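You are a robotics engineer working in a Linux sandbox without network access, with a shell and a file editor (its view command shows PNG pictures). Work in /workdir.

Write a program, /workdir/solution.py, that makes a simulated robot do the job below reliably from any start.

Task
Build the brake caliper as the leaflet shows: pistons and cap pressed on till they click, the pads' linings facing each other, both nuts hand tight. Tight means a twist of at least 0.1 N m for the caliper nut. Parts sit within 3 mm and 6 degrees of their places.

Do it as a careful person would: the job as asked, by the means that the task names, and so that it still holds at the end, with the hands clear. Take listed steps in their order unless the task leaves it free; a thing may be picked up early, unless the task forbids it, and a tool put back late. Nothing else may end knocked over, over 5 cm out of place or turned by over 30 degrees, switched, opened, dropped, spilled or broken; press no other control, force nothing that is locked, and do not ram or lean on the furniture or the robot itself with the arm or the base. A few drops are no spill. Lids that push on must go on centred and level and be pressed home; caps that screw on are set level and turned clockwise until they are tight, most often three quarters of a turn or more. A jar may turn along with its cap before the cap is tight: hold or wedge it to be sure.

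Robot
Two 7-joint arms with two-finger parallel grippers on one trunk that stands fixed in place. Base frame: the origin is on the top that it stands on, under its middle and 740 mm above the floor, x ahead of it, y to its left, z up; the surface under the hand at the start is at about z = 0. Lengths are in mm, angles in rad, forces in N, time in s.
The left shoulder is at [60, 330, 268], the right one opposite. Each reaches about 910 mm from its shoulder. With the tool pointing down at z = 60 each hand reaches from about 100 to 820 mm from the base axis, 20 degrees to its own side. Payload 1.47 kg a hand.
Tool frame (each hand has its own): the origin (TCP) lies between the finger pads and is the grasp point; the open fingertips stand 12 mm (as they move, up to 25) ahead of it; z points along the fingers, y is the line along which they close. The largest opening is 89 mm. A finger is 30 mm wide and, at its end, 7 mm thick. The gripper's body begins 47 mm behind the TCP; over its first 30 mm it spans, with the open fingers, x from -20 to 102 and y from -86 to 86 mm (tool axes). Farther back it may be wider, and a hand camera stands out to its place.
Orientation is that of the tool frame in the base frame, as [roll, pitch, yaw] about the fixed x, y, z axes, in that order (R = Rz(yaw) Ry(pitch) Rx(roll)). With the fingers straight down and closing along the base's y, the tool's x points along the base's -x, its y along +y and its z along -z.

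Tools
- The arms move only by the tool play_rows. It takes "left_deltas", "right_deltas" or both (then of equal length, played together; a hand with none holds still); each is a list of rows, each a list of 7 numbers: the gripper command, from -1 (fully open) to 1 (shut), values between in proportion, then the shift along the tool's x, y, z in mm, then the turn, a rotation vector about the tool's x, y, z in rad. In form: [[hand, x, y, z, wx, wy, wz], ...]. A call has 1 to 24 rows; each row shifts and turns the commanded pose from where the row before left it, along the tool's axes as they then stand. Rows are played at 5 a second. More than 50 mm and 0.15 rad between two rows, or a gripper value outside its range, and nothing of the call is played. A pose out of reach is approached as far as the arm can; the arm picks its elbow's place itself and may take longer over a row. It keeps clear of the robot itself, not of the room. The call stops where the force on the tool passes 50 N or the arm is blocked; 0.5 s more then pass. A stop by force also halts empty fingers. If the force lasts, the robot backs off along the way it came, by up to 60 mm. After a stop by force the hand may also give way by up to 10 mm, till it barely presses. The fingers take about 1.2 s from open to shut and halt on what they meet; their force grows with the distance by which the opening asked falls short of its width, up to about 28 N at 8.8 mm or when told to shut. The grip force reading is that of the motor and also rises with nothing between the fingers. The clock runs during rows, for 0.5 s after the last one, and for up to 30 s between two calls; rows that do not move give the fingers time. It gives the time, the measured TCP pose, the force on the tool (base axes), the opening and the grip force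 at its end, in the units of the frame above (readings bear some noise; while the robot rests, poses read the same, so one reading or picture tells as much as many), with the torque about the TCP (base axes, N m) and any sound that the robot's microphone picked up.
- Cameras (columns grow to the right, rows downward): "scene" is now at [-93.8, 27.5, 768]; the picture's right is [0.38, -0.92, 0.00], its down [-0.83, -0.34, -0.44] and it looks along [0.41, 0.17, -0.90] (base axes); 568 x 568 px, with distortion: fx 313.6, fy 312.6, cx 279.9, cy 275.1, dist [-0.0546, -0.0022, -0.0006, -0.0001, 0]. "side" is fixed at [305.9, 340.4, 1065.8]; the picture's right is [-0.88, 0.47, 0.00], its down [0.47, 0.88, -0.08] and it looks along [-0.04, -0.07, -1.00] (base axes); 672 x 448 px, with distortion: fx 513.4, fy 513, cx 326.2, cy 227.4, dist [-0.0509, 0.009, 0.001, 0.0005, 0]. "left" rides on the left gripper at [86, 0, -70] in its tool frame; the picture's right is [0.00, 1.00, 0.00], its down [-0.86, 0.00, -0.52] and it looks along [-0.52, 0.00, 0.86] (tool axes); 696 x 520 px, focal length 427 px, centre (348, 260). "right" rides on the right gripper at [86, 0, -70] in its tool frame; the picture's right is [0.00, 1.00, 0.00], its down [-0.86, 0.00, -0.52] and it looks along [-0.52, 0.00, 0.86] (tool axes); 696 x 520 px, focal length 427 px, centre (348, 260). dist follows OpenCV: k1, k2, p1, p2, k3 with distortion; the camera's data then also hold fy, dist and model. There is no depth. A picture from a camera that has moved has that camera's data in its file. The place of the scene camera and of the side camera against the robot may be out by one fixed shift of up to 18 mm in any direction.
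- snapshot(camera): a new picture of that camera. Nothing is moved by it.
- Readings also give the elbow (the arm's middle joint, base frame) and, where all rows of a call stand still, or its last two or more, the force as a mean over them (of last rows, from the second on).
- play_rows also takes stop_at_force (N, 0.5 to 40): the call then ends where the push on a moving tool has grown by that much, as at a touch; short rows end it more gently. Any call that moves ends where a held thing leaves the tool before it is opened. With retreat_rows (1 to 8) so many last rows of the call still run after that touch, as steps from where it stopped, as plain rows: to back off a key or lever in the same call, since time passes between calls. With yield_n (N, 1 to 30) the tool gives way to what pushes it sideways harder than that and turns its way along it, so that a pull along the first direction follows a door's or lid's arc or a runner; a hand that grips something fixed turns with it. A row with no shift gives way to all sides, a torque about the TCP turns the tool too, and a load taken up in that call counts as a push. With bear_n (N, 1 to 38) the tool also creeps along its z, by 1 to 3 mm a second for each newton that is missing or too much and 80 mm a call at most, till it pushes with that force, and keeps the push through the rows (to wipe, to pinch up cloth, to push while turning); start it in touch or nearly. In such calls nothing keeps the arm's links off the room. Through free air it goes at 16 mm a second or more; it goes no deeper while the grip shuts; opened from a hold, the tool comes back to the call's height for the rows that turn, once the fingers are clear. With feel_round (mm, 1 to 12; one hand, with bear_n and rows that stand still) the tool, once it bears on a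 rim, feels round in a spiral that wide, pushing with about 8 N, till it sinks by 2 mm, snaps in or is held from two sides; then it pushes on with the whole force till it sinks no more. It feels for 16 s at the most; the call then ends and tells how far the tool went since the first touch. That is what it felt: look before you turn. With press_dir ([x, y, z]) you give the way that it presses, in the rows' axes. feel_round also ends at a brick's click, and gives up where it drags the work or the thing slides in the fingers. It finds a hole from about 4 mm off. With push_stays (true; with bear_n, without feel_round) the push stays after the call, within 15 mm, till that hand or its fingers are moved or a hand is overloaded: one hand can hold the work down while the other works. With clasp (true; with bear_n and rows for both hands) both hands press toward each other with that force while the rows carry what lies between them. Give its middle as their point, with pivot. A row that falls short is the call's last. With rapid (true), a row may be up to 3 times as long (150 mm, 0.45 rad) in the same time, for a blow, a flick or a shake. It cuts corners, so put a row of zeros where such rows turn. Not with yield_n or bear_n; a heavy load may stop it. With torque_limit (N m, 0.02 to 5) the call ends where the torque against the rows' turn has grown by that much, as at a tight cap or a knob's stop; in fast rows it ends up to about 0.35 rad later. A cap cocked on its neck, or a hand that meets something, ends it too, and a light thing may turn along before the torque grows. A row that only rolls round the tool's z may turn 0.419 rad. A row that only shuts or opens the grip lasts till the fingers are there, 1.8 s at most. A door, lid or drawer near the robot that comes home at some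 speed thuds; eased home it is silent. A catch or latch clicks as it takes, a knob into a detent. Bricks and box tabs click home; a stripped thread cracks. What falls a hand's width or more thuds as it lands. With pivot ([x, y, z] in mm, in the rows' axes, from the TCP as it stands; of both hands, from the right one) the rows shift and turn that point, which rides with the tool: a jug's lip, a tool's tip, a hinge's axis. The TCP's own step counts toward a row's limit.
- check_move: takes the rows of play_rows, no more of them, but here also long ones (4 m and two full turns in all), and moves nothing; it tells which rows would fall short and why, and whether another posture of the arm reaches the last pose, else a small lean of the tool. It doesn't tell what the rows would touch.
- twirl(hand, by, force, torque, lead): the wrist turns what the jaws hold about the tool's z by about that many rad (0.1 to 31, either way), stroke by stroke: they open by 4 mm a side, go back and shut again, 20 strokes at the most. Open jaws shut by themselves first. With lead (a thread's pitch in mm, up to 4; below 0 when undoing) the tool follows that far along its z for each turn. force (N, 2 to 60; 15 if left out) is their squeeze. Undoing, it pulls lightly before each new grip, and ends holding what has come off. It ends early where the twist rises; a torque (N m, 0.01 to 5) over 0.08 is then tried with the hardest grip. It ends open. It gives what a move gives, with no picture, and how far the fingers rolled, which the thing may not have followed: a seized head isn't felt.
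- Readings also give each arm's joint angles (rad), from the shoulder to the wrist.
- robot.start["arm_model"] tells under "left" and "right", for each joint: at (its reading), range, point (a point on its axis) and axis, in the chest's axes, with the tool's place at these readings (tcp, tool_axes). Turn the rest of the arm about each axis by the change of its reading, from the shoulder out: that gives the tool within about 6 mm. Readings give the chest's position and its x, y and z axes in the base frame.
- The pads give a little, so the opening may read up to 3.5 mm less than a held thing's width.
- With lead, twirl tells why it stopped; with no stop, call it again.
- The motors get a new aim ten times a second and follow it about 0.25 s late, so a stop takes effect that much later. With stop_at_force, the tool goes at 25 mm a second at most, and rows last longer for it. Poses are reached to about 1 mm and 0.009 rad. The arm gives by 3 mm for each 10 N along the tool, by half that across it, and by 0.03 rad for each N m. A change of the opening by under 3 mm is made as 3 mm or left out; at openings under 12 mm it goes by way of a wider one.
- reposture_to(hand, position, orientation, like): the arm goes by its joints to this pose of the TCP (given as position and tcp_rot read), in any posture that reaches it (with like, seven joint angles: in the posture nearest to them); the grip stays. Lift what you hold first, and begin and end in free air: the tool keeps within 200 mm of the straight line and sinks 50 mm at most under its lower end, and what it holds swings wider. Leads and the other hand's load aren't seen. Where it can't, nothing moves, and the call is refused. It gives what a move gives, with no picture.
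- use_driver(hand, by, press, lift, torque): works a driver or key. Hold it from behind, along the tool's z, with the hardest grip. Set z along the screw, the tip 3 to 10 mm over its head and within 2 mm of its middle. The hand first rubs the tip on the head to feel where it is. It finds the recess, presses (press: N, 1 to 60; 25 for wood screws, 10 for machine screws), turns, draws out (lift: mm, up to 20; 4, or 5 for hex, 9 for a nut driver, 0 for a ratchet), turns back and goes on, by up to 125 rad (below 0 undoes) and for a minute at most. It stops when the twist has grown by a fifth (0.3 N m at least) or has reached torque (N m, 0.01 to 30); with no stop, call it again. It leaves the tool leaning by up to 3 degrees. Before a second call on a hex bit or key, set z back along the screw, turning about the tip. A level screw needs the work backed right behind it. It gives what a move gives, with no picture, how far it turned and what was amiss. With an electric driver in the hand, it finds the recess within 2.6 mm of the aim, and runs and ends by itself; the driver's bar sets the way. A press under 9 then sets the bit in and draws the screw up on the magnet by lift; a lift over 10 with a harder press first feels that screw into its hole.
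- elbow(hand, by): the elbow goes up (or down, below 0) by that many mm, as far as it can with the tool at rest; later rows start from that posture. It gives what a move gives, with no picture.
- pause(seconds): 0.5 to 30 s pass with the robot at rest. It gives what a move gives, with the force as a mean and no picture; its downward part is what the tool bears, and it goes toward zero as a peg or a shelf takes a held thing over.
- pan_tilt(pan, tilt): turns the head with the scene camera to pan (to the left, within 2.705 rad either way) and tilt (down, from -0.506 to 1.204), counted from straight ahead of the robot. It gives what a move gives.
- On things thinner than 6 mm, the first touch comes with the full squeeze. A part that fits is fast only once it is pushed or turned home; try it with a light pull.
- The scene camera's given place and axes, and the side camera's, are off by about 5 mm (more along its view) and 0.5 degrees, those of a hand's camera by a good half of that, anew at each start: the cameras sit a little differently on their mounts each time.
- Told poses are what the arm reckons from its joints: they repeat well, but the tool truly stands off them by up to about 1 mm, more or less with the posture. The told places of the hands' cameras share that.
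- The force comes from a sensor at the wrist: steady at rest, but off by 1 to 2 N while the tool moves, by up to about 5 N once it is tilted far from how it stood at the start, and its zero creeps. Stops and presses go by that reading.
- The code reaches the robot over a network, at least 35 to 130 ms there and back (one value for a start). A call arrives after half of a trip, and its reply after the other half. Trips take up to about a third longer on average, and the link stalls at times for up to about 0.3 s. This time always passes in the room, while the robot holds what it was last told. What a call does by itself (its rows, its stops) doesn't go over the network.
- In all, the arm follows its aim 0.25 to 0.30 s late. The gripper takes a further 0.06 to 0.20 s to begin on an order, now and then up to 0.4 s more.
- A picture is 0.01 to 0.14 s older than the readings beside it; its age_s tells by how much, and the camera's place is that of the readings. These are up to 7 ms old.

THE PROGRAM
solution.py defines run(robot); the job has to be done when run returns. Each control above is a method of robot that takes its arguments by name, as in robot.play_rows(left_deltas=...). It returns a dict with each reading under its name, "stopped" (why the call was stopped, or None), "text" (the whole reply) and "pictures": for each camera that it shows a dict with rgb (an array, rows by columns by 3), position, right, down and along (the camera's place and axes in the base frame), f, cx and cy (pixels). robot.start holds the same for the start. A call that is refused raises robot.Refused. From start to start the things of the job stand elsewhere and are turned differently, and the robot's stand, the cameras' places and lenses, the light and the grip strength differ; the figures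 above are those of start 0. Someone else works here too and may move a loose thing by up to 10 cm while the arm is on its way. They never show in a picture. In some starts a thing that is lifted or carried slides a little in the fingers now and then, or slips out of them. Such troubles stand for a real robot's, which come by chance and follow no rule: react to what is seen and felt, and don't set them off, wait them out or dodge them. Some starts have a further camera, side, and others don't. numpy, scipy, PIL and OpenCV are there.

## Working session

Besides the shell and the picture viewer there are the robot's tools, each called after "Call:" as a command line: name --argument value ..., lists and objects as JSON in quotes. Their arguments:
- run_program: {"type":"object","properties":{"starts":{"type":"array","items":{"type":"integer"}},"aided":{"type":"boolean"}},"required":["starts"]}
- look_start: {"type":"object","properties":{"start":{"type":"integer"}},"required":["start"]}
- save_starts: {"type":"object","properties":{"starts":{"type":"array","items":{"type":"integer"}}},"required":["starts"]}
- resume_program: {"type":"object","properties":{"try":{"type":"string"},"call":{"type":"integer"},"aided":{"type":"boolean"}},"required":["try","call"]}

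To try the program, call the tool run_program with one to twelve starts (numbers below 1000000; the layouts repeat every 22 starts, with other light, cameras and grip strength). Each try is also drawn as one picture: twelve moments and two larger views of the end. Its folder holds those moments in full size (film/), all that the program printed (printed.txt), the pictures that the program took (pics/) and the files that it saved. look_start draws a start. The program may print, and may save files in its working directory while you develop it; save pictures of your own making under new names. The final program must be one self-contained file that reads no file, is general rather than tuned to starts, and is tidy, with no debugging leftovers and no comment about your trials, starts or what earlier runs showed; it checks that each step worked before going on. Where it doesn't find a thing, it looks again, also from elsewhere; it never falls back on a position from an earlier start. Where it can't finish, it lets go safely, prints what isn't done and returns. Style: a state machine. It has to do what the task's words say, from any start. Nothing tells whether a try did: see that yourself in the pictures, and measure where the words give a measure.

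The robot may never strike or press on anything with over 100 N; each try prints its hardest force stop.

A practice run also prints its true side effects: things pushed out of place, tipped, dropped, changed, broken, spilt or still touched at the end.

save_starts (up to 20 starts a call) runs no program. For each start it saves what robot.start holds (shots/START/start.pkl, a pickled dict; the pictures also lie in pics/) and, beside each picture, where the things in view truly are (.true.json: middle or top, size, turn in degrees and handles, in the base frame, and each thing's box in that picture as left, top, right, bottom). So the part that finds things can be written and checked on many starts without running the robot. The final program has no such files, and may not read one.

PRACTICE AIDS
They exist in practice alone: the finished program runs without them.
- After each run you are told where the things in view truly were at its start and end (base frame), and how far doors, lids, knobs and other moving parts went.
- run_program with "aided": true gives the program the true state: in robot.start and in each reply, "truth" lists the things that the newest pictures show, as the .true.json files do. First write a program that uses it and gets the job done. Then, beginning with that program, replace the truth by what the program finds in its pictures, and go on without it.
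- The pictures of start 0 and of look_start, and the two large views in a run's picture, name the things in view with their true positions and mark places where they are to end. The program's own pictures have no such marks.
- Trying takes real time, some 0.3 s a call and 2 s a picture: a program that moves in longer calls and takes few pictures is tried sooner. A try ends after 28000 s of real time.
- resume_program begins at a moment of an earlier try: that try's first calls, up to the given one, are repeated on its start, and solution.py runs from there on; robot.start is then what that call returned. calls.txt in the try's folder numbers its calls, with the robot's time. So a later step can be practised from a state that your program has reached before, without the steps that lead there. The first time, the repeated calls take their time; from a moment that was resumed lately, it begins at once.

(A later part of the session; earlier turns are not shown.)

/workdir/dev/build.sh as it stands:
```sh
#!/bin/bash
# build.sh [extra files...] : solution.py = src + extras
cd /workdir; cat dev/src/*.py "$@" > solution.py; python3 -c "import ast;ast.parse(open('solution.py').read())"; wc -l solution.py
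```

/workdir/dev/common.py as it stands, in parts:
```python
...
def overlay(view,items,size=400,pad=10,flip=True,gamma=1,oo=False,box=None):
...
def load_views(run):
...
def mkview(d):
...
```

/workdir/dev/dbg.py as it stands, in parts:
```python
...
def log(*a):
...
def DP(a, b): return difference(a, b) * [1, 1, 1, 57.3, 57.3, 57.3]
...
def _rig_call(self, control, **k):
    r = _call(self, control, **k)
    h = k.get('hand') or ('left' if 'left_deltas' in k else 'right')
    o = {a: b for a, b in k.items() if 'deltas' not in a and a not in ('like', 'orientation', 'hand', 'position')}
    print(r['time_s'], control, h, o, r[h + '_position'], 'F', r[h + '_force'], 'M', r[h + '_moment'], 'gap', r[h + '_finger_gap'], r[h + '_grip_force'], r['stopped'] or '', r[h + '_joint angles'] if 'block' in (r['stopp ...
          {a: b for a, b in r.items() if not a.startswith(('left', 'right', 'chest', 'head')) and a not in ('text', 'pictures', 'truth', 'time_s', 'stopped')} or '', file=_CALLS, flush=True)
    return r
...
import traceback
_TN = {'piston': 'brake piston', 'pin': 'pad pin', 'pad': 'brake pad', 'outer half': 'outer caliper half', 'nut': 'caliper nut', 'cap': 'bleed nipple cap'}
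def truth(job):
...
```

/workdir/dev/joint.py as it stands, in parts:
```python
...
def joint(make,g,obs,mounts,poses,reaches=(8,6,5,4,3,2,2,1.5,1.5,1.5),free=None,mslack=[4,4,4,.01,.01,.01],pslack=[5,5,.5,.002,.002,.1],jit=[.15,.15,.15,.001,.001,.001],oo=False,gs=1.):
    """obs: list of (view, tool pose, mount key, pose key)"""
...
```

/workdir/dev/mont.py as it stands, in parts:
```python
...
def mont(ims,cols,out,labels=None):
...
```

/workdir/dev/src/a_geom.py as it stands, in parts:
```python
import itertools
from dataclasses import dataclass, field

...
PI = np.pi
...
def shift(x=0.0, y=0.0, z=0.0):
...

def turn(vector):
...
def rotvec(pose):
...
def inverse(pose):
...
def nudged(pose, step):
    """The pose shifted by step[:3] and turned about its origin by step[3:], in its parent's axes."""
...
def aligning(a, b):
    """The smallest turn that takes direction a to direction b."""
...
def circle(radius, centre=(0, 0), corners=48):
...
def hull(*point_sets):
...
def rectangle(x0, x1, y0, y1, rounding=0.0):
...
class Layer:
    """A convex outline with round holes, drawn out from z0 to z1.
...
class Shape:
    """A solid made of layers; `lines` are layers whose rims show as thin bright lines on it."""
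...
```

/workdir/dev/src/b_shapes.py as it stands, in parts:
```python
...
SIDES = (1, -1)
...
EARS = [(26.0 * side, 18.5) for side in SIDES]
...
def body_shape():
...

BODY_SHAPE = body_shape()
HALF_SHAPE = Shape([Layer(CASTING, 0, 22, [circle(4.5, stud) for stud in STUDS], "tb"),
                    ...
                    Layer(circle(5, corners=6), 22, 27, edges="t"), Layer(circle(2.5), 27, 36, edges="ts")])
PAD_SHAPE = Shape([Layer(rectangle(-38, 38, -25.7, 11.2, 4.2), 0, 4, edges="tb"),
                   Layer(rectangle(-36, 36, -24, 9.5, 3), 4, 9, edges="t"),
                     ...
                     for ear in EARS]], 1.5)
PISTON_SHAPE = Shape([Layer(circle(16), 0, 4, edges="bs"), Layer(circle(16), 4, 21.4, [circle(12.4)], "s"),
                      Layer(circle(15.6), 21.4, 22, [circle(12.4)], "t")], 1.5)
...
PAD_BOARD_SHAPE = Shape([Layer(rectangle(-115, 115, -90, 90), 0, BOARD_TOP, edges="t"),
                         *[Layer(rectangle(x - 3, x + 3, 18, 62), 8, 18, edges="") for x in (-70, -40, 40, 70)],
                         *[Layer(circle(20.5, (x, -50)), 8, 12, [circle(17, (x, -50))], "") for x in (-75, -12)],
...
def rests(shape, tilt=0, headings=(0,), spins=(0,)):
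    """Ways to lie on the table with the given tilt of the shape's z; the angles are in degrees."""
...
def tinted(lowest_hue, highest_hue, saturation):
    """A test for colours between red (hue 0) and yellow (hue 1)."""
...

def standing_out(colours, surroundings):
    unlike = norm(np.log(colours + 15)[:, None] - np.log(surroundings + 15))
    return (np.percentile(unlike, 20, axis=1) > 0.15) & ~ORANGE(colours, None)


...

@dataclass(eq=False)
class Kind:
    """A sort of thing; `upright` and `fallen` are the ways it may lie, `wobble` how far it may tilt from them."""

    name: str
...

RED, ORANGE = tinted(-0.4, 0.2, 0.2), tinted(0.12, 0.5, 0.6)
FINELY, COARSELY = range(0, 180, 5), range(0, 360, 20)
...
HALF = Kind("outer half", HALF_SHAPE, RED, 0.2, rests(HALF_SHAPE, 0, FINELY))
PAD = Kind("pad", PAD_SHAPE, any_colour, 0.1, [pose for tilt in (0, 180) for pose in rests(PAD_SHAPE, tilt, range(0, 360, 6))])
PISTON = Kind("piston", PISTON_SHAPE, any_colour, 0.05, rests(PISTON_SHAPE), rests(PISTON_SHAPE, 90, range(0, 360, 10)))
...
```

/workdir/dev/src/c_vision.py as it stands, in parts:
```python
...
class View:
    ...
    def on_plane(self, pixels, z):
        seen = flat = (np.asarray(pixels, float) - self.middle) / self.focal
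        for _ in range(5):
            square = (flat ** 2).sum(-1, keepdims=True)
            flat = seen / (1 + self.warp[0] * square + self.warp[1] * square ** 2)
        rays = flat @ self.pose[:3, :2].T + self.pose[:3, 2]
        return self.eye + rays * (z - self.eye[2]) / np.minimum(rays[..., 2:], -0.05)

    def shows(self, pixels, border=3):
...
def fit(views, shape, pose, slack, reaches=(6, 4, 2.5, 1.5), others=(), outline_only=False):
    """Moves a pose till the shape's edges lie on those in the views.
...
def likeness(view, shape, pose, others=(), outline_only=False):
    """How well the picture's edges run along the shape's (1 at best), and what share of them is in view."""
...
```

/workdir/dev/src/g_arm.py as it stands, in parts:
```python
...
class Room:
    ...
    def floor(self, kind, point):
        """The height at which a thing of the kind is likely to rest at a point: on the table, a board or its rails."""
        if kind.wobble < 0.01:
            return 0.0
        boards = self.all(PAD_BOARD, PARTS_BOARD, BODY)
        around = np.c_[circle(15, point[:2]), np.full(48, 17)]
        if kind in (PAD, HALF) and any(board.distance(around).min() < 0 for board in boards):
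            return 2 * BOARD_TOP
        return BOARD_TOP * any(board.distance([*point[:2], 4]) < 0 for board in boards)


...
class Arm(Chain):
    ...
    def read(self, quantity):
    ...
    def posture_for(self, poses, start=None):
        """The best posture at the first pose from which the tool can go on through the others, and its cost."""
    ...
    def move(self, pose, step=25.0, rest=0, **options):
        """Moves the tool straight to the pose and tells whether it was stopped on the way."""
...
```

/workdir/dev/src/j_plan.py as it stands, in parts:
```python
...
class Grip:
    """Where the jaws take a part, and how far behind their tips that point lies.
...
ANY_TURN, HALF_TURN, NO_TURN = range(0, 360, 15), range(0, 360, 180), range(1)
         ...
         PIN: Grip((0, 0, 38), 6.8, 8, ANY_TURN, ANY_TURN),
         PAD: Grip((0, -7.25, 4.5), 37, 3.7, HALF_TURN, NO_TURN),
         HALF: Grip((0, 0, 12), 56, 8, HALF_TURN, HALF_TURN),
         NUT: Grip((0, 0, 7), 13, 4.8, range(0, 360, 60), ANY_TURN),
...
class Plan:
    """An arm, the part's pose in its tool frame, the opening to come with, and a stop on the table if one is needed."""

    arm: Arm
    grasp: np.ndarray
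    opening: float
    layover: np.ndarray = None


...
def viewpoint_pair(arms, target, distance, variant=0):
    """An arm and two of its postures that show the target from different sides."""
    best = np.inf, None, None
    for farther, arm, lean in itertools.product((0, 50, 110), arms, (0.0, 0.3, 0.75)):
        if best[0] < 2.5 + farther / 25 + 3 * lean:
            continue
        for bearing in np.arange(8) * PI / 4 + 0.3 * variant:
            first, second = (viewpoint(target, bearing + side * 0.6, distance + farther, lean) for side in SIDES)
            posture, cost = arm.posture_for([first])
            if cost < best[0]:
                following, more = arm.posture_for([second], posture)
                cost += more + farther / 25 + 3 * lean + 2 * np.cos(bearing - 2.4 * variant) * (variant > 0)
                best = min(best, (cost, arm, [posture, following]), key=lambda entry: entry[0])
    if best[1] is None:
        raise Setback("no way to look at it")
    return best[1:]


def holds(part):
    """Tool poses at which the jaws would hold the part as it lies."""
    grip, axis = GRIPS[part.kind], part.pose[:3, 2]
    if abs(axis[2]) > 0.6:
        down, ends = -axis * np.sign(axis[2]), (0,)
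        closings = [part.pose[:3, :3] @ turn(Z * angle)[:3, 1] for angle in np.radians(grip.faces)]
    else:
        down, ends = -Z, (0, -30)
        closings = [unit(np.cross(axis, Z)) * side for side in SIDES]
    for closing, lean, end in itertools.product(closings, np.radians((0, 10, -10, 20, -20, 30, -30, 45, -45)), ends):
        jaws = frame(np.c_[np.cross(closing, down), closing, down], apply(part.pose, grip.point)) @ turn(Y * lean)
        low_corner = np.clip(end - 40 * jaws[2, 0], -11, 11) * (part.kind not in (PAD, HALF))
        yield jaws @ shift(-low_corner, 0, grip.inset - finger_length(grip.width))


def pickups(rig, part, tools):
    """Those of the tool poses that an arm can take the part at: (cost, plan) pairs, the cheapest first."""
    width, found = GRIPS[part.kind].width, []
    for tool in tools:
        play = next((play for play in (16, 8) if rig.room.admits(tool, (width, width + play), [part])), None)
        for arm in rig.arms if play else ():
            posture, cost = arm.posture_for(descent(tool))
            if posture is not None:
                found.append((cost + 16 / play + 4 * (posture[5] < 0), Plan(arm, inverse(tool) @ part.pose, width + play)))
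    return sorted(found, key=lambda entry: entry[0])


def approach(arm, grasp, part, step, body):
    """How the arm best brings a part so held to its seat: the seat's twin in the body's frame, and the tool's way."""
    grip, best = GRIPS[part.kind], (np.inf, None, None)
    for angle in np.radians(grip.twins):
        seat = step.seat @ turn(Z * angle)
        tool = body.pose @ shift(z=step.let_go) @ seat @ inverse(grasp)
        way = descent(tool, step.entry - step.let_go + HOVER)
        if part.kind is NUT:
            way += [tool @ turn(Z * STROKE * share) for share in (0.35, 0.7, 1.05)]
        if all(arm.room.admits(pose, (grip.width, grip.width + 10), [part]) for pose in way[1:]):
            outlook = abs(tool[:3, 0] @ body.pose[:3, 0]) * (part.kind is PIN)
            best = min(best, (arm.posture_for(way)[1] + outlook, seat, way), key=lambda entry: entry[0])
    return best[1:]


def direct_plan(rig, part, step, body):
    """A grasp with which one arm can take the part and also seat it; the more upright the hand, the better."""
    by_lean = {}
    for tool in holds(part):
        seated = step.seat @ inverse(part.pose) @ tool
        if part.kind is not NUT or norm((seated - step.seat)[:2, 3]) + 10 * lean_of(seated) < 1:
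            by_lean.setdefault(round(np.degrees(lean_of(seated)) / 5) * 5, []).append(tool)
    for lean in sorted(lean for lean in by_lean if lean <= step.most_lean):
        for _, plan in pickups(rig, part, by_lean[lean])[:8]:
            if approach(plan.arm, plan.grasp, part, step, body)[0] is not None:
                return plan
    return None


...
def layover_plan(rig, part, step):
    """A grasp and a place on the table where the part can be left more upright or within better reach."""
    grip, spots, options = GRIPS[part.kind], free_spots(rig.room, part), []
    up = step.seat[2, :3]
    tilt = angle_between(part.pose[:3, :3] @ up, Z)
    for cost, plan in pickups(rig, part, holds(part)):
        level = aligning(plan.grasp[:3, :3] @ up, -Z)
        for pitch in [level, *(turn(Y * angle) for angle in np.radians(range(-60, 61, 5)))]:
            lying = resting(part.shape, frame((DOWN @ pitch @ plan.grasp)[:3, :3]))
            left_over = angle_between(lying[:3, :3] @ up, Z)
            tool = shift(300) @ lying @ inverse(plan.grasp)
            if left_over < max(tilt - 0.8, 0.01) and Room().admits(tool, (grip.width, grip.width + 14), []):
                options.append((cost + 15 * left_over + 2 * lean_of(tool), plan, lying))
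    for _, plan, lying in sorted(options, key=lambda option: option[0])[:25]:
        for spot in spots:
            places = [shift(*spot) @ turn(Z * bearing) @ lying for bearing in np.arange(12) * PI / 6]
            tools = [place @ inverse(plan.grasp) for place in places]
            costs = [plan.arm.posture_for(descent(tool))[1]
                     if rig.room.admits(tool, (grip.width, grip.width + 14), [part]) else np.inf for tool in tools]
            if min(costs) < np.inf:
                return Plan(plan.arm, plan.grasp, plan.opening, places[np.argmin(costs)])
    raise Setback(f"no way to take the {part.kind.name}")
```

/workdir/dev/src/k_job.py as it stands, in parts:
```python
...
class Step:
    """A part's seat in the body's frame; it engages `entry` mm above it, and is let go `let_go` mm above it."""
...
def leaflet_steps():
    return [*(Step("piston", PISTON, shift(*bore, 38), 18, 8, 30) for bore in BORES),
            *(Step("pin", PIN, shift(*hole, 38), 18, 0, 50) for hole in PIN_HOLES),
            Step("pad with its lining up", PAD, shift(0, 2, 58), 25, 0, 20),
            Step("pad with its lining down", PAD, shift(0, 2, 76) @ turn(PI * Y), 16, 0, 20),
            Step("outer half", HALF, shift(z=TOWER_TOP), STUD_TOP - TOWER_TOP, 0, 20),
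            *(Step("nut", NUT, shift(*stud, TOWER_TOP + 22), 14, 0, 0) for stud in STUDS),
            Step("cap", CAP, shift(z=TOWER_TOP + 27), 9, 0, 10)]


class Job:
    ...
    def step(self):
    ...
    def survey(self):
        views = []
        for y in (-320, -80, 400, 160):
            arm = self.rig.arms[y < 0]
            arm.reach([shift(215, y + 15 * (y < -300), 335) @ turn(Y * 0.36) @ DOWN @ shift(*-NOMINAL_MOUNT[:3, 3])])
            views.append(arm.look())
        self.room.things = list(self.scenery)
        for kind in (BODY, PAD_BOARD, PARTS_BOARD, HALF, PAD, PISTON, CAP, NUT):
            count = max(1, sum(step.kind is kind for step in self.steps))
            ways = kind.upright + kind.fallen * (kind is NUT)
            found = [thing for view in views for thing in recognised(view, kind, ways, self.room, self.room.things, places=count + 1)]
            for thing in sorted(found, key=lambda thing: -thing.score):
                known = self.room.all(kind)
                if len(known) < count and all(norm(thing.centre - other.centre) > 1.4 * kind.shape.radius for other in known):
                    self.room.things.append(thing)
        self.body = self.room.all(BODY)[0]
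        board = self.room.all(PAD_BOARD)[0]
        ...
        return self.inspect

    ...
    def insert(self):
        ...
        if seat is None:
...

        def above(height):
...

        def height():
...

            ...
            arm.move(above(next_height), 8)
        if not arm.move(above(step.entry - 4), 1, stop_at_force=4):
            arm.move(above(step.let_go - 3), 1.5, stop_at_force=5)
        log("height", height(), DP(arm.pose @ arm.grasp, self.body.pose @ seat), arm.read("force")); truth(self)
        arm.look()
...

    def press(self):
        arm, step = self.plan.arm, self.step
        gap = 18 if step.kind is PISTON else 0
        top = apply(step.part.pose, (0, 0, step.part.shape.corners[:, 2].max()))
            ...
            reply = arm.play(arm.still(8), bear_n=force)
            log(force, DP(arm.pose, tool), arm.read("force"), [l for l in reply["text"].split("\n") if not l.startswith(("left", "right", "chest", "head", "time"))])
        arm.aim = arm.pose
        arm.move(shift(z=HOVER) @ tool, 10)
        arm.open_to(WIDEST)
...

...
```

View /workdir/v/a.png

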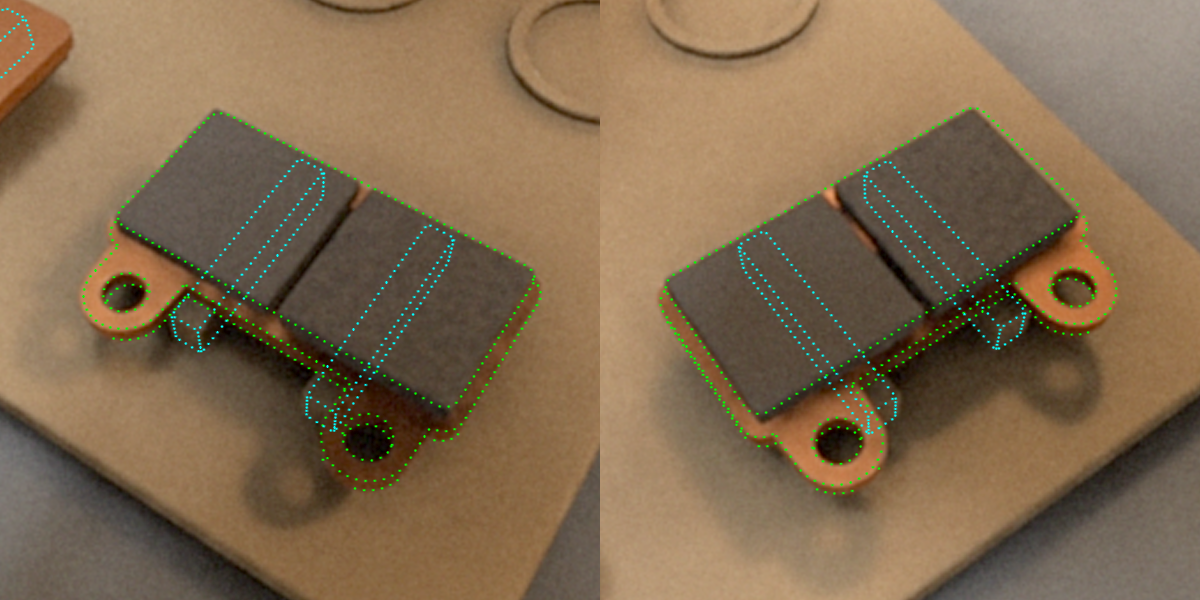

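```bash
cd /workdir && cat > dev/geo_pad.py <<'E'
from joint import *
V=load_views(13)
def make(g):
    xh,y0,y1,t,lx,gap,ly0,ly1,T,er,hr,ex=g
    E=[(ex*s,18.5) for s in SIDES]
    return Shape([Layer(rectangle(-xh,xh,y0,y1,4.2),0,t,edges="tb"),*[Layer(rectangle(*sorted((gap*s,lx*s)),ly0,ly1,1.2),t,T,edges="tb") for s in SIDES],
       *[Layer(hull(circle(er,e),circle(er,(e[0],8))),0,t,[circle(hr,e)],"tb") for e in E]],1.5)
g=np.array([38,-25.7,11.2,3,35.3,1.3,-24,9.3,8,7.85,4.25,26.])
S=make(g)
pads=[p for n,p,_ in V[36]['things'] if n=='pad']
poses={}; obs=[]; mounts={}
for k,p in enumerate(pads):
    p=nudged(p,np.r_[0,0,0,rotvec(aligning(p[:3,2],Z*np.sign(p[2,2])))])
    vs=[]
    for i in (4,5,6,12,13,14,20,21,22,28,29,30,36,37):
        v=mkview(V[i]); sh=likeness(v,S,p)[1]
        if sh>.55: vs.append(v); obs.append((v,V[i]['tool'],V[i]['arm'],k)); mounts[V[i]['arm']]=inverse(V[i]['tool'])@v.pose; print(k,i,round(sh,2),end='; ')
    poses[k]=fit(vs,S,p,[3,3,3,1e-3,1e-3,.1])
g,S,J=joint(make,g,obs,mounts,poses,reaches=(4,3,3,2,2,1.5,1.5,1.5),mslack=[.3,.3,.3,.002,.002,.002],pslack=[5,5,2,.002,.002,.1])
for k in poses: print(poses[k][:3,3])
sel=[o for o in obs if o[3]==0][-2:]+[o for o in obs if o[3]==1][:2]
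mont([overlay(v,[(S,poses[k])],520,gamma=.7) for v,_,_,k in sel],2,'/workdir/v/a.png')
E
cd dev && python3 geo_pad.py; python3 -c "
import json
d=json.load(open('/workdir/shots/19/pics/000_scene.true.json'))
print([t for t in d['things'] if 'brake pad' in t['name']] if 'things' in d else list(d)[:5])"
```

```text
0 4 0.61; 0 5 0.83; 0 6 0.83; 0 13 0.7; 0 14 0.6; 0 36 1.0; 0 37 1.0; 1 12 1.0; 1 13 0.76; 1 14 1.0; 1 20 0.69; 1 21 0.59; 1 29 0.96; 1 30 1.0; 1 36 0.61; 1 37 0.77; g [ 37.96 -25.88  11.12   3.91  35.37   1.06 -23.91   8.69   8.46   7.84   4.31  25.96] miss 0.229 jit [0.04 0.07 0.04 0.29 0.15 0.27]
[321.13 352.35  17.7 ]
[323.21 242.54  26.85]
[{'name': 'brake pad', 'centre': [322.0, 352.0, 23.0], 'size': [76.0, 52.0, 9.0], 'yaw': -89.0, 'tilt': 0, 'foot_top_z': [18.0, 27.0], 'box': [141, 280, 170, 297]}, {'name': 'brake pad', 'centre': [324.0, 242.0, 23.0], 'size': [76.0, 52.0, 9.0], 'yaw': 91.0, 'tilt': 180, 'foot_top_z': [18.0, 27.0], 'box': [179, 279, 208, 297]}, {'name': 'brake pad board', 'centre': [277.0, 296.0, 12.0], 'size': [230.0, 180.0, 23.0], 'yaw': -89.0, 'tilt': 0, 'foot_top_z': [0.0, 23.0], 'box': [136, 277, 218, 336]}]
```

View /workdir/v/a.png

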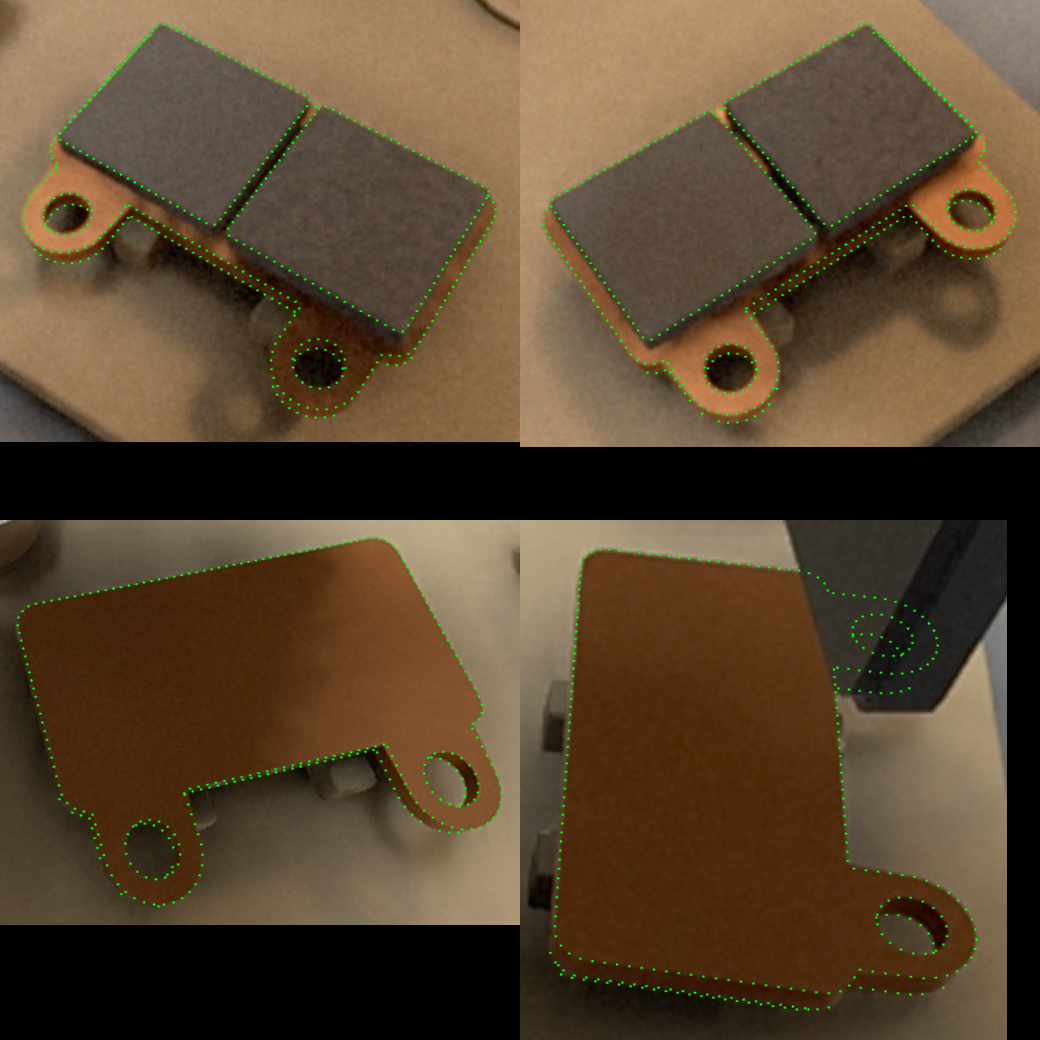

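```bash
cd /workdir && python3 - <<'E'
import json,glob
for n in range(22):
    T={}
    for f in glob.glob(f'shots/{n}/pics/*.true.json'):
        for t in json.load(open(f))['things']:
            if t['name'] in('brake pad','bleed nipple cap','brake piston','pad pin'): T[(t['name'],tuple(t['centre']))]=(t['tilt'],t['foot_top_z'][0])
    print(n,[(k[0].split()[-1],*v) for k,v in sorted(T.items())])
E
cat dev/t_survey.py
```

```text
0 [('cap', 0, 9.0), ('pad', 180, 18.0), ('pad', 0, 18.0), ('piston', 0, 9.0), ('piston', 0, 9.0)]
1 [('cap', 0, 9.0), ('pad', 180, 18.0), ('pad', 0, 18.0), ('piston', 0, 9.0), ('piston', 0, 9.0), ('pin', 0, 9.0), ('pin', 0, 9.0)]
2 [('cap', 0, 9.0), ('pad', 180, 18.0), ('pad', 0, 18.0), ('piston', 0, 9.0), ('piston', 0, 9.0), ('pin', 0, 9.0)]
3 [('cap', 0, 9.0), ('pad', 180, 18.0), ('pad', 0, 18.0), ('piston', 0, 9.0), ('piston', 0, 9.0), ('pin', 0, 9.0), ('pin', 0, 9.0)]
4 [('cap', 0, 0.0), ('pad', 180, 18.0), ('pad', 0, 18.0), ('piston', 0, 9.0), ('piston', 0, 9.0)]
5 [('cap', 0, 9.0), ('pad', 180, 18.0), ('pad', 0, 18.0), ('piston', 0, 9.0), ('piston', 0, 9.0), ('pin', 0, 9.0)]
6 [('cap', 0, 9.0), ('pad', 180, 18.0), ('pad', 0, 18.0), ('piston', 0, 9.0), ('piston', 0, 9.0), ('pin', 0, 9.0)]
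7 [('cap', 0, 9.0), ('pad', 180, 18.0), ('pad', 0, 18.0), ('piston', 0, 9.0), ('piston', 0, 9.0), ('pin', 0, 9.0), ('pin', 0, 9.0)]
8 [('cap', 0, 0.0), ('pad', 180, 18.0), ('pad', 0, 18.0), ('piston', 0, 9.0), ('piston', 0, 9.0), ('pin', 0, 9.0), ('pin', 0, 9.0)]
9 [('cap', 0, 0.0), ('pad', 180, 18.0), ('pad', 0, 18.0), ('piston', 0, 9.0), ('piston', 0, 9.0)]
10 [('cap', 0, 9.0), ('pad', 180, 18.0), ('pad', 0, 18.0), ('piston', 0, 9.0), ('piston', 0, 9.0), ('pin', 0, 9.0), ('pin', 0, 9.0)]
11 [('cap', 0, 9.0), ('pad', 180, 18.0), ('pad', 0, 18.0), ('piston', 0, 9.0), ('piston', 0, 9.0), ('pin', 0, 9.0)]
12 [('cap', 0, 9.0), ('pad', 180, 18.0), ('pad', 0, 18.0), ('piston', 0, 9.0), ('piston', 0, 9.0), ('pin', 0, 9.0), ('pin', 0, 9.0)]
13 [('cap', 0, 9.0), ('pad', 180, 18.0), ('pad', 0, 18.0), ('piston', 0, 9.0), ('piston', 0, 9.0), ('pin', 0, 9.0), ('pin', 0, 9.0)]
14 [('cap', 0, 9.0), ('pad', 180, 18.0), ('pad', 0, 18.0), ('piston', 0, 9.0), ('piston', 0, 9.0), ('pin', 0, 9.0), ('pin', 0, 9.0)]
15 [('cap', 0, 9.0), ('pad', 180, 18.0), ('pad', 0, 18.0), ('piston', 0, 9.0), ('piston', 0, 9.0), ('pin', 0, 9.0), ('pin', 0, 9.0)]
16 [('cap', 0, 9.0), ('pad', 180, 18.0), ('pad', 0, 18.0), ('piston', 0, 9.0), ('piston', 0, 9.0), ('pin', 0, 9.0), ('pin', 0, 9.0)]
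17 [('cap', 0, 9.0), ('pad', 180, 18.0), ('pad', 0, 18.0), ('piston', 0, 9.0), ('piston', 0, 9.0), ('pin', 0, 9.0), ('pin', 0, 9.0)]
18 [('cap', 0, 9.0), ('pad', 180, 18.0), ('pad', 0, 18.0), ('piston', 0, 9.0), ('piston', 0, 9.0)]
19 [('cap', 0, 9.0), ('pad', 0, 18.0), ('pad', 180, 18.0), ('piston', 0, 9.0), ('piston', 0, 9.0), ('pin', 0, 9.0), ('pin', 0, 9.0)]
20 [('cap', 0, 9.0), ('pad', 180, 18.0), ('pad', 0, 18.0), ('piston', 0, 9.0), ('piston', 0, 9.0)]
21 [('cap', 0, 0.0), ('pad', 180, 18.0), ('pad', 0, 18.0), ('piston', 0, 9.0), ('piston', 0, 9.0), ('pin', 0, 9.0), ('pin', 0, 9.0)]
from common import *
import time
from multiprocessing import Pool
cv2.setNumThreads(1)
NAMES={'caliper body':BODY,'brake pad board':PAD_BOARD,'caliper parts board':PARTS_BOARD,'outer caliper half':HALF,'brake pad':PAD,'brake piston':PISTON,'bleed nipple cap':CAP,'caliper nut':NUT}
def one(d):
    T,c=pickle.load(open(d+'/truth.pkl','rb')); V=[mkview(x) for x in load_views(d)]; room=Room(); out=[d[-3:]]
    t0=time.time()
    sc=View(c,camT(c)); f=recognised(sc,LEAFLET,LEAFLET.upright,room,[],np.array([(380,-250),(680,550)]),2)[0]
    t=[t for t in T if 'leaflet' in t['name']][0]; out.append(f"leaf {f.score:.2f} e{norm(f.centre-t['centre']):.0f}"); room.things.append(f); cl=cloth_in(sc); room.things+=cl; out.append(str([(x.centre-[t for t in T if 'shirt' in t['name']][0]['centre'])[:2].round().tolist() for x in cl]))
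    ALL={'leaflet':[(f.pose,f.score)]}
    for name,k in NAMES.items():
        tr=np.array([t['centre'] for t in T if t['name']==name]); n=2 if k in (PAD,PISTON,NUT) else 1
        F=sorted([x for v in V for x in recognised(v,k,k.upright+(k.fallen if k is NUT else []),room if k.wobble>.01 else Room(),room.things,places=n+1)],key=lambda x:-x.score)
        keep=[]
        for x in F:
            if all(norm(x.centre-y.centre)>k.shape.radius for y in keep): keep.append(x)
        ALL[k.name]=[(x.pose,x.score) for x in keep]
        room.things+=keep[:n]
        out.append(k.name[-5:]+' '+' '.join(f"{x.score*100:.0f}e{norm(tr-x.centre).min():.0f}" for x in keep[:n])+f" ({keep[n].score*100:.0f})")
    pickle.dump(ALL,open(d+'/found.pkl','wb'))
    return ' |'.join(out)+f' {time.time()-t0:.0f}s'
if __name__=='__main__':
    with Pool(2) as p:
        for r in p.imap(one,[os.path.dirname(f) for f in sorted(glob.glob('/workdir/runs/*/truth.pkl'))]): print(r)
```

```bash
cd /workdir && cp -r dev/src /tmp/src_013 && python3 - <<'E'
import re
def sub(f,a,b,n=1):
    s=open(f).read(); assert s.count(a)>=1,(f,a); open(f,'w').write(s.replace(a,b) if n==0 else s.replace(a,b,n))
f='dev/src/b_shapes.py'; s=open(f).read()
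a=s.index('PAD_SHAPE = '); b=s.index('PISTON_SHAPE = ')
s=s[:a]+'LOWER_PAD_SHAPE, UPPER_PAD_SHAPE = pad_shape((0, 4), (4, 8.7)), pad_shape((5, 9), (0, 5))\n'+s[b:]
s=s.replace('''BODY_SHAPE = body_shape()''','''def pad_shape(plate, lining):
    return Shape([Layer(rectangle(-38, 38, -25.9, 11.1, 4.2), *plate, edges="tb"),
                  *[Layer(rectangle(*sorted((1.05 * side, 35.4 * side)), -23.9, 8.7, 1.2), *lining, edges="tb") for side in SIDES],
                  *[Layer(hull(circle(7.85, ear), circle(7.85, (ear[0], 8))), *plate, [circle(4.3, ear)], "tb") for ear in EARS]], 1.5)


BODY_SHAPE = body_shape()''')
s=s.replace('18, 62), 8, 18, edges="")','18, 62), 8, 16.5, edges="")')
s=re.sub(r'\nPAD = Kind.*\n','''
LOWER_PAD = Kind("pad with its lining up", LOWER_PAD_SHAPE, grey, 0.1, rests(LOWER_PAD_SHAPE, 0, range(0, 360, 6)))
UPPER_PAD = Kind("pad with its lining down", UPPER_PAD_SHAPE, COPPER, 0.1, rests(UPPER_PAD_SHAPE, 0, range(0, 360, 6)))
''',s)
s=s.replace('RED, ORANGE = tinted(-0.4, 0.2, 0.2), tinted(0.12, 0.5, 0.6)','RED, ORANGE, COPPER = tinted(-0.4, 0.2, 0.2), tinted(0.12, 0.5, 0.6), tinted(0.1, 0.7, 0.42)')
s=s.replace('''def standing_out(''','''def grey(colours, _):
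    return ~ORANGE(colours, None)


def standing_out(''')
s=s.replace('''

@dataclass(eq=False)
class Thing:''','''FLAT_PARTS = (LOWER_PAD, UPPER_PAD, HALF)


@dataclass(eq=False)
class Thing:''')
open(f,'w').write(s)
sub('dev/src/g_arm.py','np.full(48, 17)','np.full(48, 15)')
sub('dev/src/g_arm.py','kind in (PAD, HALF)','kind in FLAT_PARTS')
f='dev/src/j_plan.py'
sub(f,'''         PAD: Grip((0, -7.25, 4.5), 37, 3.7, HALF_TURN, NO_TURN),
''','''         LOWER_PAD: Grip((0, -7.4, 2), 37, 2, HALF_TURN, NO_TURN),
         UPPER_PAD: Grip((0, -7.4, 7), 37, 5.5, HALF_TURN, NO_TURN),
''')
sub(f,'not in (PAD, HALF)','not in FLAT_PARTS')
E
sed -i 's/\.\*\?$//' /dev/null; grep -n "FLAT_PARTS" -B2 -A2 dev/src/b_shapes.py
```

```text
117-           rests(NUT_SHAPE, 37, COARSELY, (0, 30)) + rests(NUT_SHAPE, 98, COARSELY, (0, 30)))
118-CAP = Kind("cap", CAP_SHAPE, black, 0.05, rests(CAP_SHAPE), rests(CAP_SHAPE, 90, COARSELY))
119:FLAT_PARTS = (LOWER_PAD, UPPER_PAD, HALF)
120-
121-sed: couldn't edit /dev/null: not a regular file
```

```bash
cd /workdir && python3 - <<'E'
def sub(f,a,b):
    s=open(f).read(); assert s.count(a)==1,(f,a,s.count(a)); open(f,'w').write(s.replace(a,b))
f='dev/src/j_plan.py'
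sub(f,'''    """An arm, the part's pose in its tool frame, the opening to come with, and a stop on the table if one is needed."""

    arm: Arm
''','''    """How a part is taken: `grasp` is its pose in the tool frame, `layover` a stop on the table if it needs one."""

    arm: Arm
    posture: np.ndarray
''')
sub(f,'Plan(arm, inverse(tool) @ part.pose, width + play)','Plan(arm, posture, inverse(tool) @ part.pose, width + play)')
sub(f,'return Plan(plan.arm, plan.grasp, plan.opening, places[np.argmin(costs)])','return replace(plan, layover=places[np.argmin(costs)])')
sub('dev/src/a_geom.py','dataclass, field','dataclass, field, replace')
sub(f,'''def approach(arm, grasp, part, step, body):
    """How the arm best brings a part so held to its seat: the seat's twin in the body's frame, and the tool's way."""''',
'''def approach(arm, grasp, part, step, body, start=None):
    """How the arm best brings a part so held to its seat: the cost, the seat's twin, and the tool's way."""''')
sub(f,'arm.posture_for(way)[1] + outlook','arm.posture_for(way, start)[1] + outlook')
sub(f,'''key=lambda entry: entry[0])
    return best[1:]


def direct_plan''','''key=lambda entry: entry[0])
    return best


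def direct_plan''')
sub(f,'''    for lean in sorted(lean for lean in by_lean if lean <= step.most_lean):
        for _, plan in pickups(rig, part, by_lean[lean])[:8]:
            if approach(plan.arm, plan.grasp, part, step, body)[0] is not None:
                return plan
    return None
''','''    best = np.inf, None
    for lean in sorted(by_lean):
        if lean <= step.most_lean and best[0] > 6 + lean / 10:
            for cost, plan in pickups(rig, part, by_lean[lean])[:8]:
                cost += lean / 10 + approach(plan.arm, plan.grasp, part, step, body, plan.posture)[0]
                best = min(best, (cost, plan), key=lambda entry: entry[0])
    return best[1]
''')
f='dev/src/k_job.py'
sub(f,'18, 8, 30) for bore','18, 11, 30) for bore')
sub(f,'''Step("pad with its lining up", PAD, shift(0, 2, 58), 25, 0, 20)''','''Step("pad with its lining up", LOWER_PAD, shift(0, 2, 60), 23, 0, 20)''')
sub(f,'''PAD, shift(0, 2, 76) @ turn(PI * Y), 16, 0, 20)''','''UPPER_PAD, shift(0, 2, 69), 9, 0, 20)''')
sub(f,'HALF, PAD, PISTON','HALF, LOWER_PAD, UPPER_PAD, PISTON')
sub(f,'''        if not arm.move(above(step.entry - 4), 1, stop_at_force=4):
            arm.move(above(step.let_go - 3), 1.5, stop_at_force=5)
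''','''        for _ in range(5):
            before = height()
            stopped = arm.move(above(step.let_go or -2), 1.2, stop_at_force=4)
            if not stopped or height() < step.let_go + 1 or before - height() < 0.7:
                break
''')
sub(f,'gap = 18 if step.kind is PISTON else 0','gap = 0')
sub(f,'''            log(force, DP(arm.pose, tool), arm.read("force"), [l for l in reply["text"].split("\\n") if not l.startswith(("left", "right", "chest", "head", "time"))])
''','''            log(force, DP(arm.pose, tool), arm.read("force"), reply.get("heard"))
            if "heard" in reply:
                break
''')
sub('dev/dbg.py',"'pad': 'brake pad'","'pad with its lining up': 'brake pad', 'pad with its lining down': 'brake pad'")
sub('dev/dbg.py',"r['stopped'] or '', r[h + '_joint angles']","(r['stopped'] or '').split(';')[0].replace('the force on the tool changed by as much as was asked', 'TOUCH'), r[h + '_joint angles']")
sub('dev/dbg.py',"a.startswith(('left', 'right', 'chest', 'head'))","a.startswith(('left', 'right', 'chest', 'head', 'stop'))")
E
dev/build.sh dev/dbg.py
```

```text
1518 solution.py
```

Call:
run_program --starts '[19,1,13]' --aided true

```text
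start 19: the program crashed; ended at 110 s after 43 calls; force stops 0; side effects: bc piston is still touched; picture: runs/014_start19/film.png
truly, at the start (base frame, mm): caliper body middle [268.0, 41.0, 60.0], turned 37.0 degrees; pad pin middle [227.0, 250.0, 32.0], turned -89.0 degrees; brake pad middle [322.0, 352.0, 23.0], turned -89.0 degrees; pad pin middle [228.0, 211.0, 32.0], turned -89.0 degrees; brake pad middle [324.0, 242.0, 23.0], turned 91.0 degrees; outer caliper half middle [341.0, -285.0, 28.0], turned -112.0 degrees; brake piston middle [225.0, 370.0, 20.0], turned -89.0 degrees; caliper nut middle [241.0, -205.0, 15.0], turned -44.0 degrees; brake piston middle [266.0, 202.0, 20.0], turned -92.0 degrees; caliper nut middle [210.0, -144.0, 15.0], turned -98.0 degrees; bleed nipple cap middle [219.0, -264.0, 16.0], turned -2.0 degrees; brake caliper leaflet middle [522.0, 191.0, 133.0], turned -94.0 degrees; orange t-shirt middle [517.0, -198.0, 44.0], its own corners (two of the hem, then the upper outer ends) [[423.0, -206.0, 4.0], [527.0, -179.0, 2.0], [436.0, -327.0, 12.0], [448.0, -138.0, 1.0]], the middle of its top edge [627.0, -230.0, 5.0], 12% lying open; brake pad board middle [277.0, 296.0, 12.0], turned -89.0 degrees; caliper parts board middle [288.0, -186.0, 9.0], turned -95.0 degrees
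truly, at the end (base frame, mm): caliper body middle [268.0, 41.0, 60.0], turned 37.0 degrees; pad pin middle [227.0, 250.0, 32.0], turned -89.0 degrees; brake pad middle [322.0, 352.0, 23.0], turned -89.0 degrees; pad pin middle [228.0, 211.0, 32.0], turned -89.0 degrees; brake pad middle [324.0, 242.0, 23.0], turned 91.0 degrees; outer caliper half middle [341.0, -285.0, 28.0], turned -112.0 degrees; brake piston middle [225.0, 370.0, 70.0], turned -89.0 degrees; caliper nut middle [241.0, -205.0, 15.0], turned -44.0 degrees; brake piston middle [266.0, 202.0, 20.0], turned -92.0 degrees; caliper nut middle [210.0, -144.0, 15.0], turned -98.0 degrees; bleed nipple cap middle [219.0, -264.0, 16.0], turned -2.0 degrees; brake pad board middle [277.0, 296.0, 12.0], turned -89.0 degrees; brake caliper leaflet middle [522.0, 191.0, 133.0], turned -94.0 degrees
Traceback (most recent call last):
  File "solution.py", line 1461, in run
    Job(robot).run()
    ~~~~~~~~~~~~~~^^
  File "solution.py", line 1246, in run
    state = state()
  File "solution.py", line 1507, in g
    try: r = f(*a, **k)
             ~^^^^^^^^^
  File "solution.py", line 1381, in insert
    seat, way = approach(arm, arm.grasp, part, step, self.body)
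    ^^^^^^^^^
ValueError: too many values to unpack (expected 2)

start 1: the program crashed; ended at 96 s after 40 calls; force stops 0; side effects: bc piston is still touched; picture: runs/014_start1/film.png
truly, at the start (base frame, mm): caliper body middle [212.0, 223.0, 60.0], turned -178.0 degrees; pad pin middle [178.0, 402.0, 32.0], turned -91.0 degrees; brake pad middle [276.0, 500.0, 23.0], turned -91.0 degrees; pad pin middle [177.0, 362.0, 32.0], turned -91.0 degrees; brake pad middle [274.0, 390.0, 23.0], turned 89.0 degrees; outer caliper half middle [323.0, 61.0, 24.0], turned -82.0 degrees; brake piston middle [180.0, 522.0, 20.0], turned -91.0 degrees; caliper nut middle [164.0, 2.0, 15.0], turned 85.0 degrees; brake piston middle [179.0, 459.0, 20.0], turned -91.0 degrees; caliper nut middle [224.0, -62.0, 15.0], turned -141.0 degrees; bleed nipple cap middle [203.0, 11.0, 16.0], turned 91.0 degrees; orange t-shirt middle [467.0, -47.0, 44.0], its own corners (two of the hem, then the upper outer ends) [[373.0, -56.0, 4.0], [477.0, -28.0, 2.0], [386.0, -176.0, 12.0], [398.0, 12.0, 1.0]], the middle of its top edge [577.0, -80.0, 5.0], 12% lying open; caliper parts board middle [222.0, -4.0, 9.0], turned -87.0 degrees; brake caliper leaflet middle [503.0, 342.0, 133.0], turned -91.0 degrees
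truly, at the end (base frame, mm): caliper body middle [212.0, 223.0, 60.0], turned -178.0 degrees; pad pin middle [178.0, 402.0, 32.0], turned -91.0 degrees; brake pad middle [276.0, 500.0, 23.0], turned -91.0 degrees; pad pin middle [177.0, 362.0, 32.0], turned -91.0 degrees; brake pad middle [274.0, 390.0, 23.0], turned 89.0 degrees; outer caliper half middle [323.0, 61.0, 24.0], turned -82.0 degrees; brake piston middle [180.0, 521.0, 70.0], turned -91.0 degrees; caliper nut middle [164.0, 2.0, 15.0], turned 85.0 degrees; brake piston middle [179.0, 459.0, 20.0], turned -91.0 degrees; caliper nut middle [224.0, -62.0, 15.0], turned -141.0 degrees; bleed nipple cap middle [203.0, 11.0, 16.0], turned 91.0 degrees; brake pad board middle [229.0, 446.0, 12.0], turned -91.0 degrees; brake caliper leaflet middle [503.0, 342.0, 133.0], turned -91.0 degrees; orange t-shirt middle [467.0, -47.0, 44.0], its own corners (two of the hem, then the upper outer ends) [[373.0, -56.0, 4.0], [477.0, -28.0, 2.0], [386.0, -176.0, 12.0], [398.0, 12.0, 1.0]], the middle of its top edge [577.0, -80.0, 5.0], 12% lying open
Traceback (most recent call last):
  File "solution.py", line 1461, in run
    Job(robot).run()
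    ~~~~~~~~~~~~~~^^
  File "solution.py", line 1246, in run
    state = state()
  File "solution.py", line 1507, in g
    try: r = f(*a, **k)
             ~^^^^^^^^^
  File "solution.py", line 1381, in insert
    seat, way = approach(arm, arm.grasp, part, step, self.body)
    ^^^^^^^^^
ValueError: too many values to unpack (expected 2)

start 13: the program crashed; ended at 103 s after 44 calls; force stops 0; side effects: bc piston is still touched; picture: runs/014_start13/film.png
truly, at the start (base frame, mm): caliper body middle [213.0, -36.0, 60.0], turned -87.0 degrees; pad pin middle [230.0, 136.0, 32.0], turned -90.0 degrees; brake pad middle [326.0, 237.0, 23.0], turned -90.0 degrees; pad pin middle [230.0, 96.0, 32.0], turned -90.0 degrees; brake pad middle [326.0, 127.0, 23.0], turned 90.0 degrees; outer caliper half middle [286.0, -331.0, 33.0], turned 178.0 degrees; brake piston middle [229.0, 256.0, 20.0], turned -90.0 degrees; caliper nut middle [252.0, -213.0, 15.0], turned 127.0 degrees; brake piston middle [264.0, 206.0, 20.0], turned 78.0 degrees; caliper nut middle [259.0, -285.0, 15.0], turned 115.0 degrees; bleed nipple cap middle [204.0, -270.0, 16.0], turned -122.0 degrees; brake caliper leaflet middle [556.0, 43.0, 133.0], turned -92.0 degrees; brake pad board middle [279.0, 181.0, 12.0], turned -90.0 degrees; orange t-shirt middle [517.0, -298.0, 44.0], its own corners (two of the hem, then the upper outer ends) [[423.0, -306.0, 4.0], [527.0, -279.0, 2.0], [436.0, -427.0, 12.0], [448.0, -238.0, 1.0]], the middle of its top edge [627.0, -330.0, 5.0], 12% lying open; caliper parts board middle [271.0, -278.0, 9.0], turned -87.0 degrees
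truly, at the end (base frame, mm): caliper body middle [213.0, -36.0, 60.0], turned -87.0 degrees; pad pin middle [230.0, 136.0, 32.0], turned -90.0 degrees; brake pad middle [326.0, 237.0, 23.0], turned -90.0 degrees; pad pin middle [230.0, 96.0, 32.0], turned -90.0 degrees; brake pad middle [326.0, 127.0, 23.0], turned 90.0 degrees; outer caliper half middle [286.0, -331.0, 33.0], turned 178.0 degrees; brake piston middle [229.0, 256.0, 69.0], turned -90.0 degrees; caliper nut middle [252.0, -213.0, 15.0], turned 127.0 degrees; brake piston middle [264.0, 206.0, 20.0], turned 78.0 degrees; caliper nut middle [259.0, -285.0, 15.0], turned 115.0 degrees; bleed nipple cap middle [204.0, -270.0, 16.0], turned -122.0 degrees; brake pad board middle [279.0, 181.0, 12.0], turned -90.0 degrees; brake caliper leaflet middle [556.0, 43.0, 133.0], turned -92.0 degrees
Traceback (most recent call last):
  File "solution.py", line 1461, in run
    Job(robot).run()
    ~~~~~~~~~~~~~~^^
  File "solution.py", line 1246, in run
    state = state()
  File "solution.py", line 1507, in g
    try: r = f(*a, **k)
             ~^^^^^^^^^
  File "solution.py", line 1381, in insert
    seat, way = approach(arm, arm.grasp, part, step, self.body)
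    ^^^^^^^^^
ValueError: too many values to unpack (expected 2)
```

```bash
cd /workdir && sed -i 's/        seat, way = approach(/        _, seat, way = approach(/' dev/src/k_job.py && dev/build.sh dev/dbg.py; python3 -m pyflakes solution.py 2>&1 | head -5
```

```text
1518 solution.py
python3.13: No module named pyflakes
```

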